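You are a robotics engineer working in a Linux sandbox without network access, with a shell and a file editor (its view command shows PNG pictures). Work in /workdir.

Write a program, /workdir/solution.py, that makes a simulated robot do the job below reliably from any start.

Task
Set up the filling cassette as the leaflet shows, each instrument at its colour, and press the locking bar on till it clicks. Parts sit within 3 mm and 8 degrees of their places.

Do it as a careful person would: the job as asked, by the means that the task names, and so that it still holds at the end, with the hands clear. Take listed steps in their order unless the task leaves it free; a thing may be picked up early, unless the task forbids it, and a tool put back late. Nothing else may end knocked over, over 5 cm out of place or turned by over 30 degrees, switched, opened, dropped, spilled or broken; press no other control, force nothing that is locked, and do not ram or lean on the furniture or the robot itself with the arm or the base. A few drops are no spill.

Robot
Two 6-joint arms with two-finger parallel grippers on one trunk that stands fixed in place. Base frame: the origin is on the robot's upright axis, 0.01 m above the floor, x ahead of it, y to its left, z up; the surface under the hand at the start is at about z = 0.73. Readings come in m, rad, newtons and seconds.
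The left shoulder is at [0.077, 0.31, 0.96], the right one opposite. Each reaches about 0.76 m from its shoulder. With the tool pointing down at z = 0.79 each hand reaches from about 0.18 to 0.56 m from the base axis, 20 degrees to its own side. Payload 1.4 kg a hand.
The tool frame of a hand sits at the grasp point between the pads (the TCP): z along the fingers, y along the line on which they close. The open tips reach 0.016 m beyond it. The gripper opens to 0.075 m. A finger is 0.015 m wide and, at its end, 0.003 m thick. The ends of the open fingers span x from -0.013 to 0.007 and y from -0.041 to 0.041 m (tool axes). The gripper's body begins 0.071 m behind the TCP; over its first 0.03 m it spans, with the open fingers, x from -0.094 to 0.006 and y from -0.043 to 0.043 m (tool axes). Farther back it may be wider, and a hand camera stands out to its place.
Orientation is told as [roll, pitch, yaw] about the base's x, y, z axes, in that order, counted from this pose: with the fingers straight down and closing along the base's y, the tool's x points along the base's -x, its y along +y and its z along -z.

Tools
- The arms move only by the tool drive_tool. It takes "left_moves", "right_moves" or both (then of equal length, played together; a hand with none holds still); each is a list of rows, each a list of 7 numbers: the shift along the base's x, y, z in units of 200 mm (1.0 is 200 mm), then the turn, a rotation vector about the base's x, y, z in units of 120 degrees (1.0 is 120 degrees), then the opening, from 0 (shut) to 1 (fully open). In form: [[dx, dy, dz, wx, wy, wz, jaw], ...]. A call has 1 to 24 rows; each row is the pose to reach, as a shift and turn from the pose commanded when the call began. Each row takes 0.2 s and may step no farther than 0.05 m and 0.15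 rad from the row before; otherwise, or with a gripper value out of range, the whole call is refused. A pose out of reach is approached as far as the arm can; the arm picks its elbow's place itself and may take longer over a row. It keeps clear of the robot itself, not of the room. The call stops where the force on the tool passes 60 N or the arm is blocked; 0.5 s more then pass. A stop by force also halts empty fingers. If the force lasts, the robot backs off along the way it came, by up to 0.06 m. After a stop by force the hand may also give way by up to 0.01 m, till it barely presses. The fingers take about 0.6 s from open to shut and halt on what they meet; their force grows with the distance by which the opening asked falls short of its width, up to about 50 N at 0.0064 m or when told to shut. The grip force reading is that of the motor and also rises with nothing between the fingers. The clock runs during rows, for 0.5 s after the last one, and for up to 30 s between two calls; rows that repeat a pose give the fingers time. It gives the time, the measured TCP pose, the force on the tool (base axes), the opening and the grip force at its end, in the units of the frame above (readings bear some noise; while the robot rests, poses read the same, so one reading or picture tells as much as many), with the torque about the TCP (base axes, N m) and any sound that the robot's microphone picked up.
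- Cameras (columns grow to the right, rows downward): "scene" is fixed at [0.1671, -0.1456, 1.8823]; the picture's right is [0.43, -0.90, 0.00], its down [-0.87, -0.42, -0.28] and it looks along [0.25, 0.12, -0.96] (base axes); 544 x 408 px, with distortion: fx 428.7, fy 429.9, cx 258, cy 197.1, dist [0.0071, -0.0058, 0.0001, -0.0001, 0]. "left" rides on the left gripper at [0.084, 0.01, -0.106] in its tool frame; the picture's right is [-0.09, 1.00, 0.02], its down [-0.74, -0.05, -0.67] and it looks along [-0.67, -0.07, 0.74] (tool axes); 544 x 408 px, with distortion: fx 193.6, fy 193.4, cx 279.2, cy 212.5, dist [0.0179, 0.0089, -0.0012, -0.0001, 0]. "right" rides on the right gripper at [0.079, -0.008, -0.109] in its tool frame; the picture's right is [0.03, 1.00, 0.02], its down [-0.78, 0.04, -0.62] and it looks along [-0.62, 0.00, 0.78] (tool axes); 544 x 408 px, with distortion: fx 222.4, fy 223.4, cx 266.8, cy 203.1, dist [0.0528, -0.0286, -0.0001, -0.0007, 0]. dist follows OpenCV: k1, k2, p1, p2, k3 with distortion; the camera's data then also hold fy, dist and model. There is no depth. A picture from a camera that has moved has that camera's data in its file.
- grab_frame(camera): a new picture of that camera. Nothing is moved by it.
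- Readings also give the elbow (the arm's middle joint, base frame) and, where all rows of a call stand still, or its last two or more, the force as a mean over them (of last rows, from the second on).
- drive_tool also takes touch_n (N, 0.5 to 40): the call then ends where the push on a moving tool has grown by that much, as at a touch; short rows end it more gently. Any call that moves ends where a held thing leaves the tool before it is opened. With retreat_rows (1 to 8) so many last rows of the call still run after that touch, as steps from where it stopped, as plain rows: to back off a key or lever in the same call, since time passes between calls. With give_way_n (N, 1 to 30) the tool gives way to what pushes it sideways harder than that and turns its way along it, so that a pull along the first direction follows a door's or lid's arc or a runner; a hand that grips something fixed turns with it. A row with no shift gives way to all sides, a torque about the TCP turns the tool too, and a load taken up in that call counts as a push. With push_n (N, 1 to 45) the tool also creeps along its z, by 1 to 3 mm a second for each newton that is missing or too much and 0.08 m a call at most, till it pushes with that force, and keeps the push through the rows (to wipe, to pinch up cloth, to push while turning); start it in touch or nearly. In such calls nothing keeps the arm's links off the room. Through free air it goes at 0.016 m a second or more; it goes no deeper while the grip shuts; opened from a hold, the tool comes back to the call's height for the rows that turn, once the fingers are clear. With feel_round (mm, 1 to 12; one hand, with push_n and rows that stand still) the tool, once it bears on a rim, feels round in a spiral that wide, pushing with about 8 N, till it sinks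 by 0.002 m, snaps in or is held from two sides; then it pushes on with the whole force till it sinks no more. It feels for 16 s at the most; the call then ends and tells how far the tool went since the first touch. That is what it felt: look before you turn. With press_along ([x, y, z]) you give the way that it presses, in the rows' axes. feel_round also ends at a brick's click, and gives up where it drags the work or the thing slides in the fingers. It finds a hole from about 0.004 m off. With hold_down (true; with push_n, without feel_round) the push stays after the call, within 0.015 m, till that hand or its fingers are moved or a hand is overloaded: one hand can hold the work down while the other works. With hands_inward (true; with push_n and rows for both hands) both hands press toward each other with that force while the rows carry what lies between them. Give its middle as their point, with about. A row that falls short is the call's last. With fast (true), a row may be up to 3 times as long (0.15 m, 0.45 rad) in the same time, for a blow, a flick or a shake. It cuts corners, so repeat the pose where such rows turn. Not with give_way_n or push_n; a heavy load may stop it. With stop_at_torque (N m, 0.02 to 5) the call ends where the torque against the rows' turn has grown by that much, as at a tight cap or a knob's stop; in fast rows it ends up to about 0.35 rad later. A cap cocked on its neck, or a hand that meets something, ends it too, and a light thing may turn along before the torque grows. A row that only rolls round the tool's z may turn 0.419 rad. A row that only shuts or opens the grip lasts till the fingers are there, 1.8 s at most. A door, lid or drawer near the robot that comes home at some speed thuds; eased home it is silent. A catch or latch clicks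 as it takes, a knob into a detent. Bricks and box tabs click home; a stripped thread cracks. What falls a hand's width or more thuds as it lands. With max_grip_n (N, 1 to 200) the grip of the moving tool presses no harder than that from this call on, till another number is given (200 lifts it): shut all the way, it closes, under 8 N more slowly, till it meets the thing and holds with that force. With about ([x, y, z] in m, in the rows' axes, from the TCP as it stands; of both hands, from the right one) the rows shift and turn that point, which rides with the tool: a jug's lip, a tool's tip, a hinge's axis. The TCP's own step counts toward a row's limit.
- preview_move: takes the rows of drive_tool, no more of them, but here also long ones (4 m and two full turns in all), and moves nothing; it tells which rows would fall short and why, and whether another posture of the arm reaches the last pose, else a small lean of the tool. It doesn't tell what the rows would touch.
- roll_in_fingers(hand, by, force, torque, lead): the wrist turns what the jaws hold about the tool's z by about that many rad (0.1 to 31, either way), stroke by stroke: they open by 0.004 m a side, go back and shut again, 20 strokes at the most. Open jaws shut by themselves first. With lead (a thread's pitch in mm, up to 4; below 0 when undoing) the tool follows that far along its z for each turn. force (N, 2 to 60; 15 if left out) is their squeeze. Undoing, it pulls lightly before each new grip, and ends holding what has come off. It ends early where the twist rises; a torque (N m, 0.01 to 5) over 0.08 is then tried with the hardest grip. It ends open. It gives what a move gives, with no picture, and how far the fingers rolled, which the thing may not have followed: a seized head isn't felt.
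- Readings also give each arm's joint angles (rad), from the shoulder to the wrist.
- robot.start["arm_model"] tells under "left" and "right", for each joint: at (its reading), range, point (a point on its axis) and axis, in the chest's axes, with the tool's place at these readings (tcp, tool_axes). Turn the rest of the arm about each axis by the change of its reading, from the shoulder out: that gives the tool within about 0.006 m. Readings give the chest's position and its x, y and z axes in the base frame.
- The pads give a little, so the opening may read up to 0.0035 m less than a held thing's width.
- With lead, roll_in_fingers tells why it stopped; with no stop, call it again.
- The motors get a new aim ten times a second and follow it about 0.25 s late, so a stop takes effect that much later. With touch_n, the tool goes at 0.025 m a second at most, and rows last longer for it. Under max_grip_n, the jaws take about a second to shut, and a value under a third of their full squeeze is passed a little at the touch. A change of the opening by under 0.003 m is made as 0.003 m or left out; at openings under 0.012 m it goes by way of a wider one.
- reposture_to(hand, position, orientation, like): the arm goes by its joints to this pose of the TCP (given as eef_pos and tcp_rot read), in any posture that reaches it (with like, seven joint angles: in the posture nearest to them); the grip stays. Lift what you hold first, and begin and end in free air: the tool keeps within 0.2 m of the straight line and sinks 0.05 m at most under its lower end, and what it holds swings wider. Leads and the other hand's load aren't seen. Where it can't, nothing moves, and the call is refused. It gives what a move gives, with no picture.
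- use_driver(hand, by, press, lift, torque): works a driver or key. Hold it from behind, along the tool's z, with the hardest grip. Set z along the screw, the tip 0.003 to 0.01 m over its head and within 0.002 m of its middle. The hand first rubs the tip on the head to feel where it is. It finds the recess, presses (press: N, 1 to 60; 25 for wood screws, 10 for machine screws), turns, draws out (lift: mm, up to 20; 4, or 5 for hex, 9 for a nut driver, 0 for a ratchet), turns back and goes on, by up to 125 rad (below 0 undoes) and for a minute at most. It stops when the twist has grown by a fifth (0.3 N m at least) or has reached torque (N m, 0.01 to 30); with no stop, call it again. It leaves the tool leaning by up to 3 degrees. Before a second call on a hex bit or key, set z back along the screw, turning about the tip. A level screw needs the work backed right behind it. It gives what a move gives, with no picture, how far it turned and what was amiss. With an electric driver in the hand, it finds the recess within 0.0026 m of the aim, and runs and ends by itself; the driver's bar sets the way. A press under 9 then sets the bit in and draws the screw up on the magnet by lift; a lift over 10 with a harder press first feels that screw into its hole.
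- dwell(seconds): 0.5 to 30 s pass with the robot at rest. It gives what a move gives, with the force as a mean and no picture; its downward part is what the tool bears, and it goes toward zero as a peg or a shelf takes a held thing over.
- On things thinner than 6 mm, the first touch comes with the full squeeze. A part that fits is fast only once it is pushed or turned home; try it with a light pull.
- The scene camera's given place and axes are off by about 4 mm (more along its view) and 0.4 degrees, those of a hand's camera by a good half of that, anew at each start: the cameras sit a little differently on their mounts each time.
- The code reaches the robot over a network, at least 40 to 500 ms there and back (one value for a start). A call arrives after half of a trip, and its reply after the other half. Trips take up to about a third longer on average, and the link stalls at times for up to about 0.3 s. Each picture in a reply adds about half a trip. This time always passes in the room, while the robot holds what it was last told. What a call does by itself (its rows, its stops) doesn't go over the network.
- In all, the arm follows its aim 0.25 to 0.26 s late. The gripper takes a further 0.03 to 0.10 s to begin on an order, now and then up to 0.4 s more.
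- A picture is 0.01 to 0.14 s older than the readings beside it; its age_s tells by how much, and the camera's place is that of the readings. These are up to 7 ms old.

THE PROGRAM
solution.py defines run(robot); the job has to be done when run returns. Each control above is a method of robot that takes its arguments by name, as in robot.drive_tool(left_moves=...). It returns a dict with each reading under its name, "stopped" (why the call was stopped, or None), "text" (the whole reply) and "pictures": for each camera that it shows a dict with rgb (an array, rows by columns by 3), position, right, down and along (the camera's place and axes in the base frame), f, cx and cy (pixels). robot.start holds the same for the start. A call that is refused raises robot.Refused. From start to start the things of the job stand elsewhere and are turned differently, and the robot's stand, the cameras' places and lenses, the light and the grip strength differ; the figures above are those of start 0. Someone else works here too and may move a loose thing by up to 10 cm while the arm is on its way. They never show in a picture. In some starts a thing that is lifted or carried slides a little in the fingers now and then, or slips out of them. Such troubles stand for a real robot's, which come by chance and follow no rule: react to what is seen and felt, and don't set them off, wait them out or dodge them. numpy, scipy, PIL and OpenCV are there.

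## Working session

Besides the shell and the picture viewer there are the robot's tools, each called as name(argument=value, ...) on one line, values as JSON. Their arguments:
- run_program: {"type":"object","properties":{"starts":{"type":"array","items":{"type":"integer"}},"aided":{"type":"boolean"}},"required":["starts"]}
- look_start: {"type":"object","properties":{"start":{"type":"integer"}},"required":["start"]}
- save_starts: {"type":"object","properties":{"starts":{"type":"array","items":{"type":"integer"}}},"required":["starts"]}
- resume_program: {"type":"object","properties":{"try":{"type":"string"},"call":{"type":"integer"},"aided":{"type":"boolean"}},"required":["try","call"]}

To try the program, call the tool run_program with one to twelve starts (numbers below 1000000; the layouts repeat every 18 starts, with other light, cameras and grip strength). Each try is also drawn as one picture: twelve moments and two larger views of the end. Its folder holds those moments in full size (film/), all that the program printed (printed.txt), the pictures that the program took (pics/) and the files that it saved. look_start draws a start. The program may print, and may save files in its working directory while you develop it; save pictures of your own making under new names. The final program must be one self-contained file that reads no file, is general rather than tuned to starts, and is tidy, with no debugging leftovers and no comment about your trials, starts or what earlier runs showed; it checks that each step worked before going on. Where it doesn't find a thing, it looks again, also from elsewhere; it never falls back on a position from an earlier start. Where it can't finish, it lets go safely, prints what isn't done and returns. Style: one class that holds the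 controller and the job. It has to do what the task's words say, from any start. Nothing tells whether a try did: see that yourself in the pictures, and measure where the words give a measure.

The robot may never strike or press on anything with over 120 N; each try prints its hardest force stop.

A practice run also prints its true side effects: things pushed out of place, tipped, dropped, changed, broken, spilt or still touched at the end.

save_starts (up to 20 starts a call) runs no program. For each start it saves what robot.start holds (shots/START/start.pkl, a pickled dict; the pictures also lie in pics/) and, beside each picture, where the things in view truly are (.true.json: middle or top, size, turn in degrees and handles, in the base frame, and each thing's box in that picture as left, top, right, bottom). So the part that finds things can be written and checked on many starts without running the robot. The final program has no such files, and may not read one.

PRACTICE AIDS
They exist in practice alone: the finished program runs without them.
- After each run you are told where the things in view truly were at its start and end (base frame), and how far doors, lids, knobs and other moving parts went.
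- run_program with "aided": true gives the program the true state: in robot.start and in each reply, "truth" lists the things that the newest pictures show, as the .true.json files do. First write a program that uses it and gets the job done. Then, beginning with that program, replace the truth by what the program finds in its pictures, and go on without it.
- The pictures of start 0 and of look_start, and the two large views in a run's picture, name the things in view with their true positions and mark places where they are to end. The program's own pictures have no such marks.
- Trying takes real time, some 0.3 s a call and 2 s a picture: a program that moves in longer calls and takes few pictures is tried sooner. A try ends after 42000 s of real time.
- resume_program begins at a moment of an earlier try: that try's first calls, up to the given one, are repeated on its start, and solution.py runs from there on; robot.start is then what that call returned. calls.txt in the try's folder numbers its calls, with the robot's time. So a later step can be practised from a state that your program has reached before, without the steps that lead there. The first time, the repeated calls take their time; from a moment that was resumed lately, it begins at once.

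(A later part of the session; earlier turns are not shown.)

run_program(starts=[200,201,202,203,204,205,206,207,208,209,210,216])

```text
start 200: the program ran to its end; ended at 59 s after 27 calls; force stops 0; side effects: none; picture: runs/047_start200/film.png
truly, at the start (base frame, m): filling cassette middle [0.469, 0.002, 0.753], turned -80.0 degrees; silicone rail middle [0.466, -0.325, 0.752], turned 108.0 degrees; silicone rail middle [0.507, -0.329, 0.752], turned 116.0 degrees; red mirror middle [0.457, 0.268, 0.756], turned -103.0 degrees; orange explorer middle [0.475, 0.347, 0.756], turned -103.0 degrees; yellow pocket probe middle [0.446, 0.216, 0.756], turned -103.0 degrees; green excavator middle [0.487, 0.399, 0.756], turned -103.0 degrees; blue plugger middle [0.469, 0.321, 0.756], turned -103.0 degrees; purple burnisher middle [0.451, 0.242, 0.756], turned -103.0 degrees; white liner applicator middle [0.481, 0.372, 0.756], turned -103.0 degrees; black composite paddle middle [0.463, 0.294, 0.756], turned -103.0 degrees; red bur stand middle [0.563, -0.217, 0.761], turned -148.0 degrees; liner cup middle [0.566, -0.283, 0.756], turned 128.0 degrees; pellet holder middle [0.605, -0.368, 0.759], turned -99.0 degrees; locking bar middle [0.535, -0.305, 0.752], turned 111.0 degrees; grey drying tray middle [0.466, 0.307, 0.749], turned -103.0 degrees
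truly, at the end (base frame, m): filling cassette middle [0.469, 0.002, 0.753], turned -80.0 degrees; silicone rail middle [0.466, -0.325, 0.752], turned 108.0 degrees; silicone rail middle [0.507, -0.329, 0.752], turned 116.0 degrees; red mirror middle [0.457, 0.268, 0.756], turned -103.0 degrees; orange explorer middle [0.475, 0.347, 0.756], turned -103.0 degrees; yellow pocket probe middle [0.446, 0.216, 0.756], turned -103.0 degrees; green excavator middle [0.487, 0.399, 0.756], turned -103.0 degrees; blue plugger middle [0.469, 0.321, 0.756], turned -103.0 degrees; purple burnisher middle [0.451, 0.242, 0.756], turned -103.0 degrees; white liner applicator middle [0.481, 0.372, 0.756], turned -103.0 degrees; black composite paddle middle [0.463, 0.294, 0.756], turned -103.0 degrees; red bur stand middle [0.563, -0.217, 0.761], turned -148.0 degrees; liner cup middle [0.566, -0.283, 0.756], turned 128.0 degrees; pellet holder middle [0.605, -0.368, 0.759], turned -99.0 degrees; locking bar middle [0.535, -0.305, 0.752], turned 111.0 degrees; grey drying tray middle [0.466, 0.307, 0.749], turned -103.0 degrees
Stopped: the cassette was not found. Not done: rail, rail, red instrument, orange instrument, yellow instrument, green instrument, blue instrument, purple instrument, white instrument, black instrument, pellet holder, liner cup, bur stand, locking bar.

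start 201: the program ran to its end; ended at 811 s after 470 calls; force stops 0; side effects: none; picture: runs/047_start201/film.png
truly, at the start (base frame, m): filling cassette middle [0.394, -0.124, 0.752], turned -91.0 degrees; silicone rail middle [0.289, -0.443, 0.75], turned 96.0 degrees; silicone rail middle [0.339, -0.434, 0.75], turned 101.0 degrees; red mirror middle [0.373, 0.153, 0.755], turned -84.0 degrees; orange explorer middle [0.363, 0.245, 0.755], turned -84.0 degrees; yellow pocket probe middle [0.38, 0.094, 0.755], turned -84.0 degrees; green excavator middle [0.357, 0.305, 0.755], turned -84.0 degrees; blue plugger middle [0.367, 0.215, 0.755], turned -84.0 degrees; purple burnisher middle [0.377, 0.124, 0.755], turned -84.0 degrees; white liner applicator middle [0.36, 0.275, 0.755], turned -84.0 degrees; black composite paddle middle [0.37, 0.184, 0.755], turned -84.0 degrees; red bur stand middle [0.438, -0.378, 0.76], turned 85.0 degrees; liner cup middle [0.429, -0.441, 0.754], turned 169.0 degrees; pellet holder middle [0.423, -0.504, 0.758], turned -104.0 degrees; locking bar middle [0.385, -0.449, 0.75], turned 92.0 degrees; grey drying tray middle [0.368, 0.199, 0.747], turned -84.0 degrees
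truly, at the end (base frame, m): filling cassette middle [0.394, -0.124, 0.752], turned -91.0 degrees; silicone rail middle [0.352, -0.098, 0.75], turned 89.0 degrees; silicone rail middle [0.437, -0.1, 0.75], turned 89.0 degrees; red mirror middle [0.396, -0.004, 0.755], turned -91.0 degrees; orange explorer middle [0.396, -0.031, 0.755], turned -92.0 degrees; yellow pocket probe middle [0.395, -0.058, 0.755], turned -91.0 degrees; green excavator middle [0.395, -0.085, 0.755], turned -91.0 degrees; blue plugger middle [0.394, -0.112, 0.755], turned -91.0 degrees; purple burnisher middle [0.394, -0.14, 0.755], turned -91.0 degrees; white liner applicator middle [0.394, -0.168, 0.755], turned -91.0 degrees; black composite paddle middle [0.393, -0.195, 0.755], turned -91.0 degrees; red bur stand middle [0.449, -0.248, 0.76], turned -91.0 degrees; liner cup middle [0.389, -0.247, 0.754], turned -118.0 degrees; pellet holder middle [0.329, -0.245, 0.758], turned -31.0 degrees; locking bar middle [0.394, -0.099, 0.772], turned 89.0 degrees; cream fittings tray middle [0.371, -0.445, 0.739], turned -86.0 degrees
The cassette is set up, and the locking bar has clicked.

start 202: the program ran to its end; ended at 1132 s after 666 calls; force stops 0; side effects: none; picture: runs/047_start202/film.png
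truly, at the start (base frame, m): filling cassette middle [0.505, -0.052, 0.76], turned -94.0 degrees; silicone rail middle [0.497, -0.378, 0.759], turned 106.0 degrees; silicone rail middle [0.534, -0.392, 0.759], turned -76.0 degrees; red mirror middle [0.51, 0.2, 0.763], turned -98.0 degrees; orange explorer middle [0.522, 0.283, 0.763], turned -98.0 degrees; yellow pocket probe middle [0.503, 0.145, 0.763], turned -98.0 degrees; green excavator middle [0.529, 0.338, 0.763], turned -98.0 degrees; blue plugger middle [0.518, 0.255, 0.763], turned -98.0 degrees; purple burnisher middle [0.514, 0.227, 0.763], turned 82.0 degrees; white liner applicator middle [0.525, 0.31, 0.763], turned -98.0 degrees; black composite paddle middle [0.506, 0.173, 0.763], turned 82.0 degrees; red bur stand middle [0.589, -0.282, 0.768], turned 37.0 degrees; liner cup middle [0.612, -0.35, 0.763], turned -16.0 degrees; pellet holder middle [0.661, -0.398, 0.766], turned -108.0 degrees; locking bar middle [0.574, -0.369, 0.759], turned 109.0 degrees; cream fittings tray middle [0.563, -0.367, 0.749], turned -73.0 degrees
truly, at the end (base frame, m): filling cassette middle [0.505, -0.052, 0.76], turned -94.0 degrees; silicone rail middle [0.468, -0.026, 0.759], turned 86.0 degrees; silicone rail middle [0.545, -0.031, 0.759], turned -94.0 degrees; red mirror middle [0.51, 0.058, 0.763], turned -93.0 degrees; orange explorer middle [0.511, 0.033, 0.763], turned -93.0 degrees; yellow pocket probe middle [0.51, 0.008, 0.763], turned -94.0 degrees; green excavator middle [0.508, -0.017, 0.763], turned -93.0 degrees; blue plugger middle [0.506, -0.042, 0.763], turned -94.0 degrees; purple burnisher middle [0.505, -0.066, 0.763], turned 86.0 degrees; white liner applicator middle [0.504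, -0.092, 0.763], turned -94.0 degrees; black composite paddle middle [0.501, -0.116, 0.763], turned 86.0 degrees; red bur stand middle [0.551, -0.168, 0.767], turned 86.0 degrees; liner cup middle [0.495, -0.164, 0.763], turned 41.0 degrees; pellet holder middle [0.441, -0.161, 0.766], turned -51.0 degrees; locking bar middle [0.507, -0.029, 0.779], turned 86.0 degrees; cream fittings tray middle [0.563, -0.367, 0.749], turned -73.0 degrees
The cassette is set up, and the locking bar has clicked.

start 203: the program ran to its end; ended at 990 s after 525 calls; force stops 0; side effects: none; picture: runs/047_start203/film.png
truly, at the start (base frame, m): filling cassette middle [0.414, 0.006, 0.761], turned -87.0 degrees; silicone rail middle [0.347, -0.31, 0.759], turned 95.0 degrees; silicone rail middle [0.393, -0.318, 0.759], turned -80.0 degrees; red mirror middle [0.45, 0.264, 0.765], turned -89.0 degrees; orange explorer middle [0.448, 0.354, 0.765], turned -89.0 degrees; yellow pocket probe middle [0.452, 0.204, 0.765], turned -89.0 degrees; green excavator middle [0.447, 0.413, 0.765], turned -89.0 degrees; blue plugger middle [0.451, 0.234, 0.765], turned -89.0 degrees; purple burnisher middle [0.449, 0.324, 0.765], turned -89.0 degrees; white liner applicator middle [0.448, 0.383, 0.765], turned -89.0 degrees; black composite paddle middle [0.45, 0.293, 0.765], turned -89.0 degrees; red bur stand middle [0.512, -0.244, 0.769], turned -58.0 degrees; liner cup middle [0.516, -0.322, 0.763], turned 93.0 degrees; pellet holder middle [0.534, -0.368, 0.767], turned 61.0 degrees; locking bar middle [0.465, -0.305, 0.757], turned 92.0 degrees; grey drying tray middle [0.449, 0.308, 0.756], turned -89.0 degrees
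truly, at the end (base frame, m): filling cassette middle [0.414, 0.006, 0.761], turned -87.0 degrees; silicone rail middle [0.371, 0.029, 0.759], turned 93.0 degrees; silicone rail middle [0.454, 0.033, 0.759], turned -87.0 degrees; red mirror middle [0.407, 0.124, 0.764], turned -87.0 degrees; orange explorer middle [0.409, 0.097, 0.764], turned -87.0 degrees; yellow pocket probe middle [0.411, 0.071, 0.764], turned -87.0 degrees; green excavator middle [0.413, 0.045, 0.764], turned -87.0 degrees; blue plugger middle [0.413, 0.018, 0.764], turned -87.0 degrees; purple burnisher middle [0.415, -0.009, 0.764], turned -87.0 degrees; white liner applicator middle [0.417, -0.037, 0.764], turned -87.0 degrees; black composite paddle middle [0.417, -0.064, 0.764], turned -87.0 degrees; red bur stand middle [0.476, -0.112, 0.769], turned 93.0 degrees; liner cup middle [0.417, -0.115, 0.764], turned 159.0 degrees; pellet holder middle [0.358, -0.119, 0.767], turned 123.0 degrees; locking bar middle [0.412, 0.031, 0.781], turned 93.0 degrees; cream fittings tray middle [0.445, -0.309, 0.748], turned -84.0 degrees
The cassette is set up, and the locking bar has clicked.

start 204: the program ran to its end; ended at 700 s after 448 calls; force stops 0; side effects: none; picture: runs/047_start204/film.png
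truly, at the start (base frame, m): filling cassette middle [0.527, -0.026, 0.761], turned -83.0 degrees; silicone rail middle [0.463, -0.393, 0.759], turned 100.0 degrees; silicone rail middle [0.494, -0.381, 0.759], turned 98.0 degrees; red mirror middle [0.499, 0.244, 0.764], turned -92.0 degrees; orange explorer middle [0.504, 0.335, 0.764], turned -92.0 degrees; yellow pocket probe middle [0.498, 0.184, 0.764], turned -92.0 degrees; green excavator middle [0.506, 0.395, 0.764], turned -92.0 degrees; blue plugger middle [0.503, 0.305, 0.764], turned -92.0 degrees; purple burnisher middle [0.505, 0.364, 0.764], turned 88.0 degrees; white liner applicator middle [0.499, 0.214, 0.764], turned 88.0 degrees; black composite paddle middle [0.501, 0.274, 0.764], turned -92.0 degrees; red bur stand middle [0.582, -0.289, 0.768], turned 151.0 degrees; liner cup middle [0.591, -0.36, 0.763], turned -59.0 degrees; pellet holder middle [0.616, -0.434, 0.767], turned 88.0 degrees; locking bar middle [0.54, -0.352, 0.759], turned 103.0 degrees; grey drying tray middle [0.502, 0.289, 0.756], turned -92.0 degrees
truly, at the end (base frame, m): filling cassette middle [0.527, -0.026, 0.761], turned -83.0 degrees; silicone rail middle [0.484, -0.006, 0.759], turned 97.0 degrees; silicone rail middle [0.566, 0.004, 0.759], turned 97.0 degrees; red mirror middle [0.514, 0.093, 0.764], turned -83.0 degrees; orange explorer middle [0.518, 0.067, 0.764], turned -83.0 degrees; yellow pocket probe middle [0.52, 0.04, 0.764], turned -83.0 degrees; green excavator middle [0.522, 0.012, 0.764], turned -83.0 degrees; blue plugger middle [0.526, -0.014, 0.764], turned -83.0 degrees; purple burnisher middle [0.529, -0.041, 0.764], turned 97.0 degrees; white liner applicator middle [0.534, -0.068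, 0.764], turned 97.0 degrees; black composite paddle middle [0.536, -0.095, 0.764], turned -84.0 degrees; red bur stand middle [0.599, -0.14, 0.768], turned 97.0 degrees; liner cup middle [0.539, -0.148, 0.763], turned 7.0 degrees; pellet holder middle [0.48, -0.154, 0.767], turned 154.0 degrees; locking bar middle [0.525, -0.001, 0.78], turned 96.0 degrees; cream fittings tray middle [0.525, -0.366, 0.748], turned -73.0 degrees
The cassette is set up, and the locking bar has clicked.

start 205: the program ran to its end; ended at 784 s after 391 calls; force stops 0; side effects: none; picture: runs/047_start205/film.png
truly, at the start (base frame, m): filling cassette middle [0.358, 0.003, 0.761], turned -87.0 degrees; silicone rail middle [0.311, -0.283, 0.759], turned 91.0 degrees; silicone rail middle [0.355, -0.279, 0.759], turned 87.0 degrees; red mirror middle [0.393, 0.281, 0.764], turned -85.0 degrees; orange explorer middle [0.396, 0.253, 0.764], turned -85.0 degrees; yellow pocket probe middle [0.398, 0.225, 0.764], turned -85.0 degrees; green excavator middle [0.381, 0.421, 0.764], turned -85.0 degrees; blue plugger middle [0.388, 0.338, 0.764], turned -85.0 degrees; purple burnisher middle [0.386, 0.366, 0.764], turned -85.0 degrees; white liner applicator middle [0.383, 0.393, 0.764], turned -85.0 degrees; black composite paddle middle [0.391, 0.309, 0.764], turned -85.0 degrees; red bur stand middle [0.456, -0.222, 0.768], turned 116.0 degrees; liner cup middle [0.442, -0.269, 0.763], turned 9.0 degrees; pellet holder middle [0.446, -0.388, 0.767], turned -39.0 degrees; locking bar middle [0.382, -0.286, 0.759], turned -94.0 degrees; cream fittings tray middle [0.385, -0.3, 0.749], turned -91.0 degrees
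truly, at the end (base frame, m): filling cassette middle [0.358, 0.003, 0.761], turned -87.0 degrees; silicone rail middle [0.396, 0.029, 0.76], turned 93.0 degrees; silicone rail middle [0.317, 0.024, 0.76], turned 93.0 degrees; red mirror middle [0.351, 0.115, 0.764], turned -87.0 degrees; orange explorer middle [0.354, 0.09, 0.764], turned -87.0 degrees; yellow pocket probe middle [0.354, 0.064, 0.764], turned -87.0 degrees; green excavator middle [0.357, 0.039, 0.764], turned -87.0 degrees; blue plugger middle [0.357, 0.014, 0.764], turned -87.0 degrees; purple burnisher middle [0.358, -0.011, 0.764], turned -87.0 degrees; white liner applicator middle [0.36, -0.037, 0.764], turned -87.0 degrees; black composite paddle middle [0.361, -0.062, 0.764], turned -87.0 degrees; red bur stand middle [0.417, -0.108, 0.768], turned -87.0 degrees; liner cup middle [0.361, -0.111, 0.764], turned 70.0 degrees; pellet holder middle [0.305, -0.115, 0.767], turned 37.0 degrees; locking bar middle [0.357, 0.026, 0.78], turned -87.0 degrees; cream fittings tray middle [0.385, -0.3, 0.749], turned -91.0 degrees
The cassette is set up, and the locking bar has clicked.

start 206: the program ran to its end; ended at 758 s after 461 calls; force stops 0; side effects: none; picture: runs/047_start206/film.png
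truly, at the start (base frame, m): filling cassette middle [0.441, -0.083, 0.749], turned -84.0 degrees; silicone rail middle [0.374, -0.419, 0.747], turned -94.0 degrees; silicone rail middle [0.437, -0.398, 0.747], turned 82.0 degrees; red mirror middle [0.397, 0.192, 0.753], turned -79.0 degrees; orange explorer middle [0.38, 0.281, 0.753], turned -79.0 degrees; yellow pocket probe middle [0.41, 0.131, 0.753], turned -79.0 degrees; green excavator middle [0.368, 0.342, 0.753], turned -79.0 degrees; blue plugger middle [0.386, 0.251, 0.753], turned -79.0 degrees; purple burnisher middle [0.404, 0.162, 0.753], turned -79.0 degrees; white liner applicator middle [0.374, 0.311, 0.753], turned -79.0 degrees; black composite paddle middle [0.392, 0.221, 0.753], turned -79.0 degrees; red bur stand middle [0.53, -0.35, 0.757], turned 116.0 degrees; liner cup middle [0.519, -0.409, 0.751], turned -52.0 degrees; pellet holder middle [0.531, -0.476, 0.755], turned -56.0 degrees; locking bar middle [0.471, -0.411, 0.747], turned 84.0 degrees; cream fittings tray middle [0.454, -0.409, 0.736], turned -96.0 degrees
truly, at the end (base frame, m): filling cassette middle [0.441, -0.083, 0.749], turned -84.0 degrees; silicone rail middle [0.396, -0.063, 0.748], turned -84.0 degrees; silicone rail middle [0.48, -0.053, 0.748], turned 96.0 degrees; red mirror middle [0.426, 0.038, 0.753], turned -84.0 degrees; orange explorer middle [0.431, 0.01, 0.753], turned -83.0 degrees; yellow pocket probe middle [0.434, -0.017, 0.753], turned -84.0 degrees; green excavator middle [0.436, -0.044, 0.753], turned -83.0 degrees; blue plugger middle [0.44, -0.072, 0.753], turned -83.0 degrees; purple burnisher middle [0.443, -0.098, 0.753], turned -83.0 degrees; white liner applicator middle [0.446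, -0.126, 0.753], turned -83.0 degrees; black composite paddle middle [0.449, -0.154, 0.753], turned -83.0 degrees; red bur stand middle [0.511, -0.199, 0.757], turned -84.0 degrees; liner cup middle [0.451, -0.207, 0.752], turned 27.0 degrees; pellet holder middle [0.391, -0.212, 0.756], turned 8.0 degrees; locking bar middle [0.438, -0.058, 0.769], turned 96.0 degrees; cream fittings tray middle [0.454, -0.409, 0.736], turned -96.0 degrees
The cassette is set up, and the locking bar has clicked.

start 207: the program ran to its end; ended at 1037 s after 660 calls; force stops 0; side effects: none; picture: runs/047_start207/film.png
truly, at the start (base frame, m): filling cassette middle [0.494, -0.132, 0.753], turned -95.0 degrees; silicone rail middle [0.435, -0.427, 0.752], turned 90.0 degrees; silicone rail middle [0.49, -0.421, 0.752], turned 87.0 degrees; red mirror middle [0.498, 0.126, 0.756], turned -87.0 degrees; orange explorer middle [0.492, 0.266, 0.756], turned -87.0 degrees; yellow pocket probe middle [0.502, 0.07, 0.756], turned -87.0 degrees; green excavator middle [0.495, 0.21, 0.756], turned -87.0 degrees; blue plugger middle [0.496, 0.182, 0.756], turned -87.0 degrees; purple burnisher middle [0.5, 0.098, 0.756], turned -87.0 degrees; white liner applicator middle [0.493, 0.237, 0.756], turned -87.0 degrees; black composite paddle middle [0.498, 0.153, 0.756], turned -87.0 degrees; red bur stand middle [0.594, -0.361, 0.761], turned 99.0 degrees; liner cup middle [0.596, -0.449, 0.756], turned 13.0 degrees; pellet holder middle [0.57, -0.399, 0.759], turned 164.0 degrees; locking bar middle [0.523, -0.413, 0.752], turned -95.0 degrees; cream fittings tray middle [0.516, -0.423, 0.742], turned -93.0 degrees
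truly, at the end (base frame, m): filling cassette middle [0.494, -0.132, 0.753], turned -95.0 degrees; silicone rail middle [0.458, -0.106, 0.752], turned 85.0 degrees; silicone rail middle [0.535, -0.113, 0.752], turned 85.0 degrees; red mirror middle [0.504, -0.021, 0.756], turned -95.0 degrees; orange explorer middle [0.503, -0.046, 0.756], turned -95.0 degrees; yellow pocket probe middle [0.5, -0.072, 0.756], turned -96.0 degrees; green excavator middle [0.496, -0.096, 0.756], turned -95.0 degrees; blue plugger middle [0.494, -0.121, 0.756], turned -95.0 degrees; purple burnisher middle [0.492, -0.147, 0.756], turned -95.0 degrees; white liner applicator middle [0.492, -0.172, 0.756], turned -96.0 degrees; black composite paddle middle [0.488, -0.197, 0.756], turned -96.0 degrees; red bur stand middle [0.537, -0.25, 0.76], turned 85.0 degrees; liner cup middle [0.481, -0.244, 0.755], turned 86.0 degrees; pellet holder middle [0.425, -0.239, 0.759], turned 173.0 degrees; locking bar middle [0.496, -0.109, 0.772], turned -95.0 degrees; cream fittings tray middle [0.516, -0.423, 0.742], turned -93.0 degrees
The cassette is set up, and the locking bar has clicked.

start 208: the program ran to its end; ended at 954 s after 554 calls; force stops 0; side effects: none; picture: runs/047_start208/film.png
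truly, at the start (base frame, m): filling cassette middle [0.506, -0.07, 0.756], turned 155.0 degrees; silicone rail middle [0.428, -0.379, 0.754], turned 80.0 degrees; silicone rail middle [0.468, -0.395, 0.754], turned 83.0 degrees; red mirror middle [0.517, 0.193, 0.759], turned -87.0 degrees; orange explorer middle [0.512, 0.28, 0.759], turned -87.0 degrees; yellow pocket probe middle [0.521, 0.135, 0.759], turned -87.0 degrees; green excavator middle [0.509, 0.338, 0.759], turned -87.0 degrees; blue plugger middle [0.514, 0.251, 0.759], turned -87.0 degrees; purple burnisher middle [0.52, 0.164, 0.759], turned -87.0 degrees; white liner applicator middle [0.511, 0.308, 0.759], turned -87.0 degrees; black composite paddle middle [0.516, 0.221, 0.759], turned -87.0 degrees; red bur stand middle [0.571, -0.355, 0.763], turned -131.0 degrees; liner cup middle [0.569, -0.42, 0.758], turned 60.0 degrees; pellet holder middle [0.563, -0.521, 0.762], turned 31.0 degrees; locking bar middle [0.511, -0.407, 0.754], turned 87.0 degrees; cream fittings tray middle [0.495, -0.406, 0.744], turned -93.0 degrees
truly, at the end (base frame, m): filling cassette middle [0.508, -0.07, 0.756], turned 155.0 degrees; silicone rail middle [0.512, -0.116, 0.754], turned 155.0 degrees; silicone rail middle [0.547, -0.043, 0.754], turned 155.0 degrees; red mirror middle [0.612, -0.118, 0.759], turned 154.0 degrees; orange explorer middle [0.588, -0.108, 0.759], turned 154.0 degrees; yellow pocket probe middle [0.564, -0.097, 0.759], turned 154.0 degrees; green excavator middle [0.541, -0.085, 0.759], turned 154.0 degrees; blue plugger middle [0.518, -0.075, 0.759], turned 154.0 degrees; purple burnisher middle [0.494, -0.064, 0.759], turned 154.0 degrees; white liner applicator middle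 [0.471, -0.053, 0.759], turned 154.0 degrees; black composite paddle middle [0.447, -0.041, 0.759], turned 154.0 degrees; red bur stand middle [0.379, -0.07, 0.763], turned 154.0 degrees; liner cup middle [0.403, -0.017, 0.758], turned 42.0 degrees; pellet holder middle [0.427, 0.034, 0.762], turned 80.0 degrees; locking bar middle [0.529, -0.08, 0.775], turned 155.0 degrees; cream fittings tray middle [0.495, -0.406, 0.744], turned -93.0 degrees
The cassette is set up, and the locking bar has clicked.

start 209: the program ran to its end; ended at 958 s after 516 calls; force stops 0; side effects: none; picture: runs/047_start209/film.png
truly, at the start (base frame, m): filling cassette middle [0.479, -0.121, 0.749], turned 178.0 degrees; silicone rail middle [0.424, -0.468, 0.748], turned 92.0 degrees; silicone rail middle [0.478, -0.438, 0.748], turned 90.0 degrees; red mirror middle [0.495, 0.144, 0.752], turned -76.0 degrees; orange explorer middle [0.475, 0.226, 0.752], turned -76.0 degrees; yellow pocket probe middle [0.51, 0.09, 0.752], turned -76.0 degrees; green excavator middle [0.462, 0.28, 0.752], turned -76.0 degrees; blue plugger middle [0.482, 0.199, 0.752], turned -76.0 degrees; purple burnisher middle [0.503, 0.117, 0.752], turned -76.0 degrees; white liner applicator middle [0.469, 0.252, 0.752], turned -76.0 degrees; black composite paddle middle [0.489, 0.171, 0.752], turned -76.0 degrees; red bur stand middle [0.556, -0.377, 0.757], turned -91.0 degrees; liner cup middle [0.572, -0.449, 0.752], turned 16.0 degrees; pellet holder middle [0.552, -0.531, 0.755], turned 173.0 degrees; locking bar middle [0.51, -0.464, 0.748], turned 89.0 degrees; cream fittings tray middle [0.498, -0.454, 0.738], turned -94.0 degrees
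truly, at the end (base frame, m): filling cassette middle [0.481, -0.122, 0.749], turned 178.0 degrees; silicone rail middle [0.506, -0.084, 0.748], turned 178.0 degrees; silicone rail middle [0.503, -0.161, 0.748], turned 178.0 degrees; red mirror middle [0.593, -0.125, 0.752], turned 178.0 degrees; orange explorer middle [0.567, -0.126, 0.752], turned 178.0 degrees; yellow pocket probe middle [0.542, -0.125, 0.752], turned -2.0 degrees; green excavator middle [0.517, -0.125, 0.752], turned 178.0 degrees; blue plugger middle [0.493, -0.123, 0.752], turned 178.0 degrees; purple burnisher middle [0.467, -0.123, 0.752], turned 178.0 degrees; white liner applicator middle [0.443, -0.122, 0.752], turned 178.0 degrees; black composite paddle middle [0.418, -0.12, 0.752], turned 178.0 degrees; red bur stand middle [0.367, -0.171, 0.756], turned -2.0 degrees; liner cup middle [0.369, -0.115, 0.752], turned 57.0 degrees; pellet holder middle [0.371, -0.06, 0.755], turned -130.0 degrees; locking bar middle [0.504, -0.123, 0.768], turned 178.0 degrees; cream fittings tray middle [0.498, -0.454, 0.738], turned -94.0 degrees
The cassette is set up, and the locking bar has clicked.

start 210: the program ran to its end; ended at 1087 s after 564 calls; force stops 0; side effects: none; picture: runs/047_start210/film.png
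truly, at the start (base frame, m): filling cassette middle [0.524, -0.045, 0.758], turned 11.0 degrees; silicone rail middle [0.473, -0.393, 0.757], turned -81.0 degrees; silicone rail middle [0.524, -0.37, 0.757], turned 84.0 degrees; red mirror middle [0.511, 0.163, 0.761], turned -95.0 degrees; orange explorer middle [0.518, 0.244, 0.761], turned -95.0 degrees; yellow pocket probe middle [0.507, 0.11, 0.761], turned -95.0 degrees; green excavator middle [0.522, 0.296, 0.761], turned -95.0 degrees; blue plugger middle [0.516, 0.217, 0.761], turned -95.0 degrees; purple burnisher middle [0.509, 0.137, 0.761], turned -95.0 degrees; white liner applicator middle [0.52, 0.27, 0.761], turned -95.0 degrees; black composite paddle middle [0.514, 0.19, 0.761], turned -95.0 degrees; red bur stand middle [0.613, -0.296, 0.765], turned -54.0 degrees; liner cup middle [0.62, -0.412, 0.761], turned -109.0 degrees; pellet holder middle [0.593, -0.477, 0.764], turned -145.0 degrees; locking bar middle [0.56, -0.371, 0.757], turned 87.0 degrees; cream fittings tray middle [0.546, -0.383, 0.747], turned -93.0 degrees
truly, at the end (base frame, m): filling cassette middle [0.524, -0.045, 0.758], turned 11.0 degrees; silicone rail middle [0.509, -0.085, 0.756], turned -169.0 degrees; silicone rail middle [0.495, -0.013, 0.756], turned -169.0 degrees; red mirror middle [0.42, -0.065, 0.761], turned 11.0 degrees; orange explorer middle [0.443, -0.06, 0.761], turned -169.0 degrees; yellow pocket probe middle [0.467, -0.057, 0.761], turned -169.0 degrees; green excavator middle [0.49, -0.051, 0.761], turned -169.0 degrees; blue plugger middle [0.513, -0.045, 0.761], turned -169.0 degrees; purple burnisher middle [0.538, -0.042, 0.761], turned -169.0 degrees; white liner applicator middle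 [0.561, -0.037, 0.761], turned -169.0 degrees; black composite paddle middle [0.584, -0.032, 0.761], turned -169.0 degrees; red bur stand middle [0.621, 0.026, 0.765], turned 11.0 degrees; liner cup middle [0.631, -0.027, 0.76], turned -97.0 degrees; pellet holder middle [0.641, -0.079, 0.763], turned -104.0 degrees; locking bar middle [0.502, -0.049, 0.775], turned -169.0 degrees; cream fittings tray middle [0.546, -0.383, 0.747], turned -93.0 degrees
The cassette is set up, and the locking bar has clicked.

start 216: the program ran to its end; ended at 835 s after 526 calls; force stops 0; side effects: none; picture: runs/047_start216/film.png
truly, at the start (base frame, m): filling cassette middle [0.468, -0.162, 0.749], turned 98.0 degrees; silicone rail middle [0.468, -0.479, 0.747], turned 89.0 degrees; silicone rail middle [0.501, -0.474, 0.747], turned 93.0 degrees; red mirror middle [0.487, 0.116, 0.752], turned -84.0 degrees; orange explorer middle [0.478, 0.206, 0.752], turned -84.0 degrees; yellow pocket probe middle [0.494, 0.056, 0.752], turned -84.0 degrees; green excavator middle [0.471, 0.266, 0.752], turned -84.0 degrees; blue plugger middle [0.481, 0.176, 0.752], turned -84.0 degrees; purple burnisher middle [0.49, 0.086, 0.752], turned -84.0 degrees; white liner applicator middle [0.475, 0.235, 0.752], turned -84.0 degrees; black composite paddle middle [0.484, 0.145, 0.752], turned -84.0 degrees; red bur stand middle [0.608, -0.372, 0.756], turned 10.0 degrees; liner cup middle [0.587, -0.458, 0.751], turned -168.0 degrees; pellet holder middle [0.626, -0.559, 0.754], turned -9.0 degrees; locking bar middle [0.546, -0.482, 0.747], turned 99.0 degrees; cream fittings tray middle [0.531, -0.473, 0.736], turned -87.0 degrees
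truly, at the end (base frame, m): filling cassette middle [0.468, -0.162, 0.749], turned 98.0 degrees; silicone rail middle [0.512, -0.181, 0.747], turned 98.0 degrees; silicone rail middle [0.43, -0.192, 0.747], turned 98.0 degrees; red mirror middle [0.484, -0.28, 0.752], turned 97.0 degrees; orange explorer middle [0.479, -0.253, 0.752], turned -82.0 degrees; yellow pocket probe middle [0.477, -0.227, 0.752], turned -83.0 degrees; green excavator middle [0.473, -0.2, 0.752], turned -82.0 degrees; blue plugger middle [0.47, -0.173, 0.752], turned -82.0 degrees; purple burnisher middle [0.465, -0.146, 0.752], turned -83.0 degrees; white liner applicator middle [0.463, -0.12, 0.752], turned -82.0 degrees; black composite paddle middle [0.459, -0.093, 0.752], turned -83.0 degrees; red bur stand middle [0.395, -0.049, 0.756], turned 98.0 degrees; liner cup middle [0.455, -0.04, 0.751], turned -72.0 degrees; pellet holder middle [0.513, -0.033, 0.755], turned 73.0 degrees; locking bar middle [0.471, -0.186, 0.768], turned 98.0 degrees; cream fittings tray middle [0.531, -0.473, 0.736], turned -87.0 degrees
The cassette is set up, and the locking bar has clicked.
```

View /workdir/runs/047_start200/film.png

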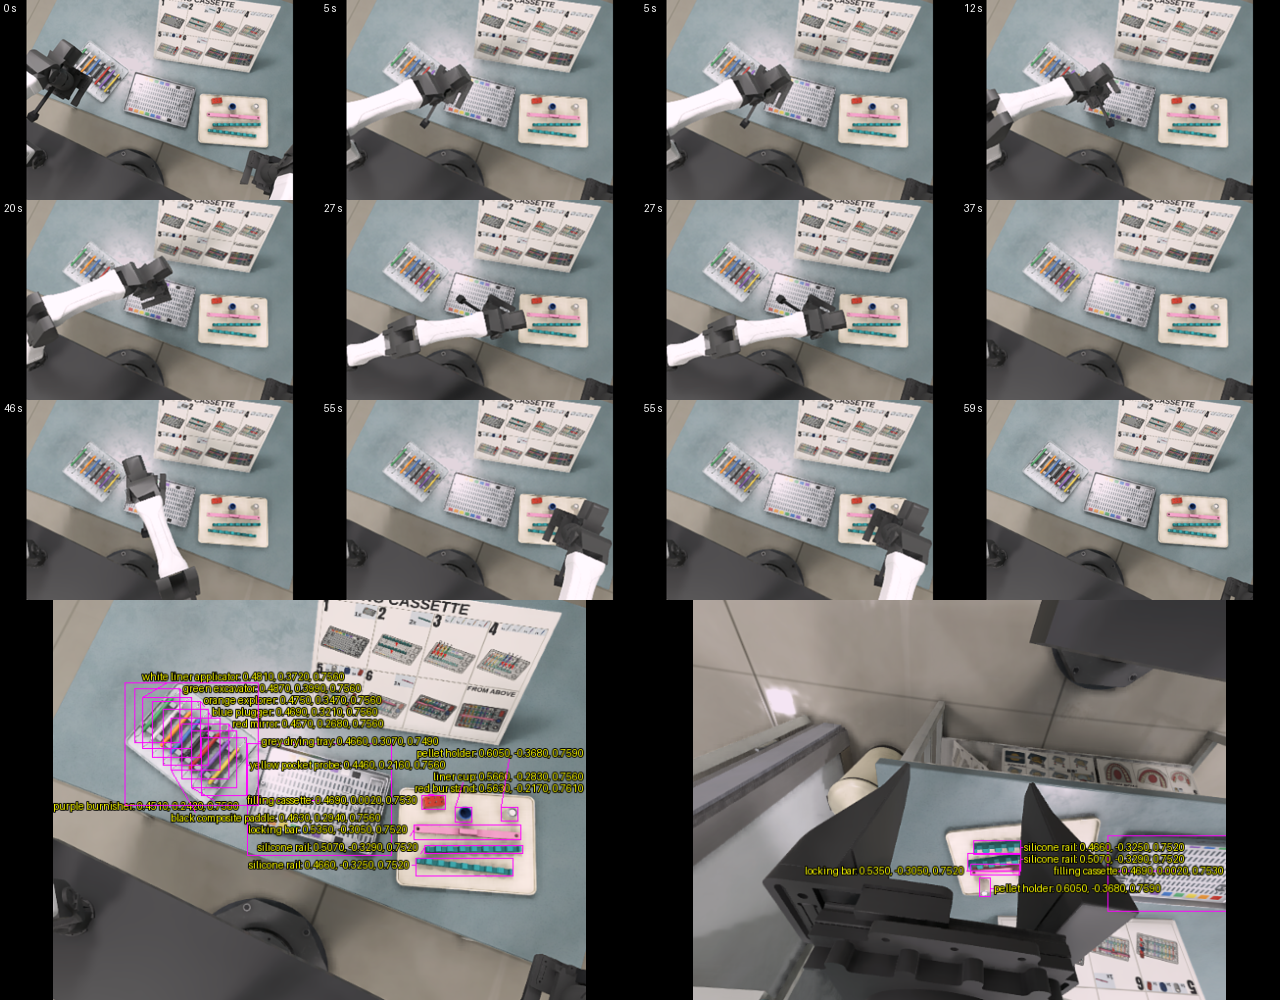

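```bash
cd /workdir && cat runs/047_start200/calls.txt | cut -c1-200; ls runs/047_start200/pics; cat src/3a_job.py
```

```text
1 2.0 s drive_tool
2 5.0 s drive_tool
3 5.1 s grab_frame
4 9.5 s drive_tool
5 9.6 s grab_frame
6 12.3 s drive_tool
7 12.4 s grab_frame
8 15.7 s drive_tool
9 15.9 s grab_frame
10 19.7 s drive_tool
11 19.8 s grab_frame
12 22.9 s drive_tool
13 23.0 s grab_frame
14 26.7 s drive_tool
15 26.8 s grab_frame
16 31.5 s drive_tool
17 31.6 s grab_frame
18 37.3 s drive_tool
19 41.5 s drive_tool
20 41.6 s grab_frame
21 45.8 s drive_tool
22 46.0 s grab_frame
23 50.6 s drive_tool
24 50.7 s grab_frame
25 54.7 s drive_tool
26 54.8 s grab_frame
27 59.3 s drive_tool
000_left.json
000_left.png
000_right.json
000_right.png
000_scene.json
000_scene.png
004_left.json
004_left.png
006_left.json
006_left.png
009_left.json
009_left.png
011_left.json
011_left.png
014_left.json
014_left.png
016_left.json
016_left.png
019_left.json
019_left.png
021_left.json
021_left.png
025_right.json
025_right.png
028_right.json
028_right.png
030_right.json
030_right.png
033_right.json
033_right.png


# ---------------------------------------------------------------- the job

class CassetteJob:
    """The controller of both arms, and the job. A RuntimeError stands for a step that has to be tried anew."""

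    def __init__(self, robot):
        self.robot = robot
        self.reply = robot.start
        self.unit = MM
        self.cassette = pose([0.45, -0.05, 0.745]) @ turn("z", -90)
        self.table = 0.74
        self.parts = make_parts()
        self.vacated = []
        self.astray = False
        self.dragged = []
        self.slack = 0
        self.clicked = False
        self.chance = np.random.default_rng(0)
        self.balance = {}
        self.arms = {}
        for hand in HANDS:
            told = self.read(hand)
            mount = inv(told) @ self.camera_pose(robot.start["pictures"][hand])
            self.arms[hand] = Record(command=told, doubt=0.0, jaw=1.0, told_mount=mount, mount=mount,
                                     offsets=np.zeros(6), sag=np.zeros(6),
                                     held=None, hold=None, anchor=None, bias=None, lifted=False)

    # ------------------------------------------------------------ moving

    def read(self, hand):
        R = Rotation.from_euler("xyz", self.reply[hand + "_tcp_rot"]).as_matrix()
        return pose(self.reply[hand + "_eef_pos"], R) @ DOWN

    def gap(self, hand):
        return self.reply[hand + "_finger_gap"]

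    def modelled(self, hand, told):
        """The true pose of the tool for a pose as the motors tell it."""
        arm, q = self.arms[hand], joints(hand, told)[0]
        bent = chain(hand, q + arm.offsets + arm.sag * gravity_torque(hand, q))[0]
        return nudged(told, difference(bent, chain(hand, q)[0]))

    def as_told(self, hand, true):
        told = true
        for _ in range(3):
            told = nudged(told, difference(true, self.modelled(hand, told)))
        return told

    def tool(self, hand):
        return self.modelled(hand, self.read(hand))

    def drive(self, hand, poses, **options):
        """Plays commanded poses. A stop on the way is an error; the command is then about where the tool is."""
        arm = self.arms[hand]
        for first in range(0, len(poses), 24):
            batch = poses[first:first + 24]
            steps = [difference(T, arm.command) / ([0.2] * 3 + [np.radians(120)] * 3) for T in batch]
            rows = [[*map(float, step), float(arm.jaw)] for step in steps]
            self.reply = self.robot.drive_tool(**{hand + "_moves": rows}, **options)
            short = "out of reach" in self.reply["text"] and distance(self.read(hand), batch[-1], 0.15) > 0.012
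            trouble = "a pose is out of reach" if short else self.reply["stopped"]
            arm.command, arm.doubt = (self.read(hand), 1.0) if trouble else (batch[-1], arm.doubt)
            self.clicked |= any(word in str(self.reply.get("heard")) for word in ("snap", "click"))
            if arm.held:
                arm.held.pose = self.tool(hand) @ arm.hold
            if trouble:
                raise RuntimeError(trouble)

    def move(self, hand, *targets, step=0.035):
        """Takes the tool through true poses. A command in doubt is averaged from where such moves end."""
        arm = self.arms[hand]
        poses = [arm.command]
        for target in targets:
            poses += path(hand, poses[-1], self.as_told(hand, target), step)
        self.drive(hand, poses[1:] + poses[-1:] * 2)
        lag = difference(self.read(hand), arm.command)
        arm.doubt = 1.0 if distance(self.read(hand), arm.command, 0.15) > 0.009 else arm.doubt
        arm.command, arm.doubt = nudged(arm.command, arm.doubt * lag), arm.doubt / (1 + arm.doubt)

    def shift(self, hand, change, **options):
        """A short, slow move by a shift and turn from the commanded pose."""
        start, count = self.arms[hand].command, int(norm(change * [1, 1, 1, 0.1, 0.1, 0.1]) / 0.004) + 1
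        self.drive(hand, [nudged(start, change * (k + 1) / count) for k in range(count)], **options)

    def steer(self, hand, target, share):
        """A short move to a true pose. The command leads by this share of what friction now holds the arm back."""
        command, limit = self.arms[hand].command, np.array([0.005] * 3 + [0.03] * 3)
        lead = np.clip(share * difference(command, self.read(hand)), -limit, limit)
        self.shift(hand, difference(nudged(self.as_told(hand, target), lead), command))

    def settle(self, hand, target, tolerance):
        """Steers till the tool is within about the tolerance of a true pose."""
        for count in range(5):
            error = norm(difference(target, self.tool(hand)) * [1, 1, 0.5, 0.04, 0.04, 0.08])
            if error < tolerance * (1 + 0.2 * count):
                return
            self.steer(hand, target, 0.55 if error > 0.004 else 0.75)

    def sink(self, hand, target):
        self.steer(hand, raised(target, -MM), 0.45)

    def set_jaw(self, hand, gap, **options):
        arm = self.arms[hand]
        arm.jaw = np.clip(gap / JAW, 0, 1)
        self.drive(hand, [arm.command] * 2, **options)

    def travel(self, hand, target, height):
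        """Up to the height at least, across, and down to the target."""
        self.move(hand, *[raised(T, max(height - T[2, 3], 0)) for T in (self.tool(hand), target)], target)

    def park(self, hand):
        target = pose([0.24, 0.48 * SIDE[hand], 0.96]) @ DOWN
        if norm(difference(target, self.tool(hand))[:3]) > 0.05:
            self.travel(hand, target, self.cassette[2, 3] + 0.1)

    def bring_in(self, hand, target):
        """Takes an empty hand to a pose, with the other hand out of its way."""
        self.park(HANDS[hand == HANDS[0]])
        self.arms[hand].jaw = 1.0
        self.travel(hand, target, self.cassette[2, 3] + 0.09)

    # ------------------------------------------------------------ looking

    @staticmethod
    def camera_pose(picture):
        u, _, v = np.linalg.svd(np.array([picture["right"], picture["down"], picture["along"]], float).T)
        return pose(picture["position"], u @ v)

    def look(self, camera):
        picture = self.robot.grab_frame(camera=camera)["pictures"][camera]
        K = np.array([[picture["f"], 0, picture["cx"]], [0, picture.get("fy", picture["f"]), picture["cy"]], [0, 0, 1]])
        rgb = picture["rgb"].astype(np.float32) * self.balance.get(camera, np.float32(1))
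        view = Record(name=camera, rgb=rgb, K=K, dist=np.array(picture.get("dist", np.zeros(5)), float),
                      camera=self.camera_pose(picture), free=np.ones(rgb.shape[:2], np.float32), maps={})
        view.n = self.robot.n  #dev
        if camera in HANDS:
            arm = self.arms[camera]
            view.told = view.camera @ inv(arm.told_mount)
            view.tool = self.modelled(camera, view.told)
            view.camera = view.tool @ arm.mount
            view.free -= cover(view, [apply(view.tool, h) for h in gripper_hulls(self.gap(camera))], 2)
        return view

    def balance_colours(self, view, cassette):
        """Takes the cassette's steel floor for grey."""
        pixels = project(view, apply(cassette, (SLOTS + [5, 0, 0]) * self.unit))
        colours = sample(view.rgb, pixels)[sample(view.free, pixels) > 0.99]
        colours = colours[colours.max(1) < 235]
        if len(colours) > 20 and view.name not in self.balance:
            self.balance[view.name] = np.median(colours.mean(1, keepdims=True) / (colours + 1), axis=0)

    # ------------------------------------------------------------ calibrating

    def find_cassette(self, hand):
        """Looks over the table from several places till the cassette is seen."""
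        for y, z, yaw in ((0.1, 0.92, 0), (-0.03, 0.95, -20), (0.2, 0.9, -35), (0.3, 1.0, 0)):
            target = pose([0.4, y * SIDE[hand], z]) @ turn("z", yaw * SIDE[hand]) @ turn("y", -20) @ DOWN
            self.travel(hand, target, 0.88)
            view = self.look(hand)
            found = search_cassette(view, self.cassette, self.unit, view.free)
            if found is not None:
                self.balance_colours(view, found)
                return view, found
        raise RuntimeError("the cassette was not found")

    def survey_poses(self, hand, centre, count):
        """Reachable poses, as different as can be, from which the camera sees the cassette."""
        poses = []
        for yaw in range(-90, 91, 15):
            for pitch in (-30, -15, 0, 10):
                for roll in (-20, 0, 20):
                    for away in (0.2, 0.26, 0.32):
                        T = turn("z", yaw) @ turn("y", pitch) @ turn("x", roll) @ DOWN
                        poses.append(pose(centre) @ T @ pose(np.array([0.3, 0, -0.95]) * away - [0.08, 0, -0.11]))
        poses = np.array(poses)
        q, margin = joints(hand, poses)
        good = (margin > 0.25) & (poses[:, 2, 3] > centre[2] + 0.09) & (poses[:, 0, 3] < centre[0] + 0.04)
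        poses, q = poses[good], q[good] * [2, 1, 1, 1, 1.5, 0.6]
        chosen = [int(norm(q - q.mean(0), axis=1).argmax())]
        while len(chosen) < count:
            chosen.append(int(norm(q[:, None] - q[chosen], axis=2).min(1).argmax()))
        return poses[sorted(chosen, key=lambda i: q[i, 5])]

    def calibrate(self):
        """Finds the joints' offsets and sag, the cameras' mounts, and the cassette's pose and size."""
        sights, tips = {}, {}
        for hand, other in (HANDS[::-1], HANDS):
            self.park(other)
            sights[hand] = [self.find_cassette(hand)]
            self.cassette = self.levelled(sights[hand][0][1], self.cassette[2, 3])
            for target in self.survey_poses(hand, self.cassette[:3, 3], 7):
                self.move(hand, target)
                view = self.look(hand)
                found = search_cassette(view, sights[hand][-1][1], self.unit, view.free)
                if found is not None:
                    sights[hand].append((view, found))
            if len(sights[hand]) < 4:
                raise RuntimeError("the cassette could not be seen well enough to calibrate the arms")
            tips[hand] = finger_tips([view for view, _ in sights[hand]])
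        self.solve_calibration(sights, tips)

    @staticmethod
    def levelled(T, height):
        return pose([T[0, 3], T[1, 3], height], rot(UP * np.arctan2(T[1, 0], T[0, 0])))

    def solve_calibration(self, sights, tips):
        usual_sag = np.array([0, 0.5, 3, 7, 8, 0]) / 1000
        arm_spread = np.r_[[0.04] * 6, np.array([0.01, 1, 3, 3, 5, 0.01]) / 1000, [0.0025] * 3, [0.004] * 3]
        spread = np.r_[arm_spread, arm_spread, [0.05] * 3, 0.001, 0.001, 0.2, 0.05]
        data = {}
        for hand in HANDS:
            angles = [joints(hand, view.told)[0] for view, _ in sights[hand]]
            data[hand] = [(q, gravity_torque(hand, q), inv(found) @ view.camera)
                          for q, (view, found) in zip(angles, sights[hand])]

        def errors(x):
            v, out = x * spread, []
            for hand, own in zip(HANDS, v[:36].reshape(2, 18)):
                told_mount = self.arms[hand].told_mount
                mount = told_mount @ twist(own[12:])
                for q, torque, camera in data[hand]:
                    seen = self.cassette @ twist(v[36:42]) @ pose(camera[:3, 3] * (1 + v[42]), camera[:3, :3])
                    model = chain(hand, q + own[:6] + (usual_sag + own[6:12]) * torque)[0]
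                    error = difference(model, seen @ inv(mount)) / ([0.0006] * 3 + [0.002] * 3)
                    out.append(error / (1 + error @ error / 20) ** 0.25)
                if tips[hand] is not None:
                    out.append((apply(mount @ inv(told_mount), tips[hand]) - FINGER_TIP * [1, 0, 1])
                               / [0.0004, 0.00015, 0.0005])
            return np.concatenate(out + [x])

        v = least_squares(errors, np.zeros(len(spread)), max_nfev=30).x * spread
        for hand, own in zip(HANDS, v[:36].reshape(2, 18)):
            arm = self.arms[hand]
            arm.offsets, arm.sag, arm.mount = own[:6], usual_sag + own[6:12], arm.told_mount @ twist(own[12:])
        found = self.cassette @ twist(v[36:42])
        self.cassette = self.levelled(found, found[2, 3])
        self.unit *= 1 + v[42]
        self.table = self.cassette[2, 3] - FLOOR_HEIGHT * self.unit
```

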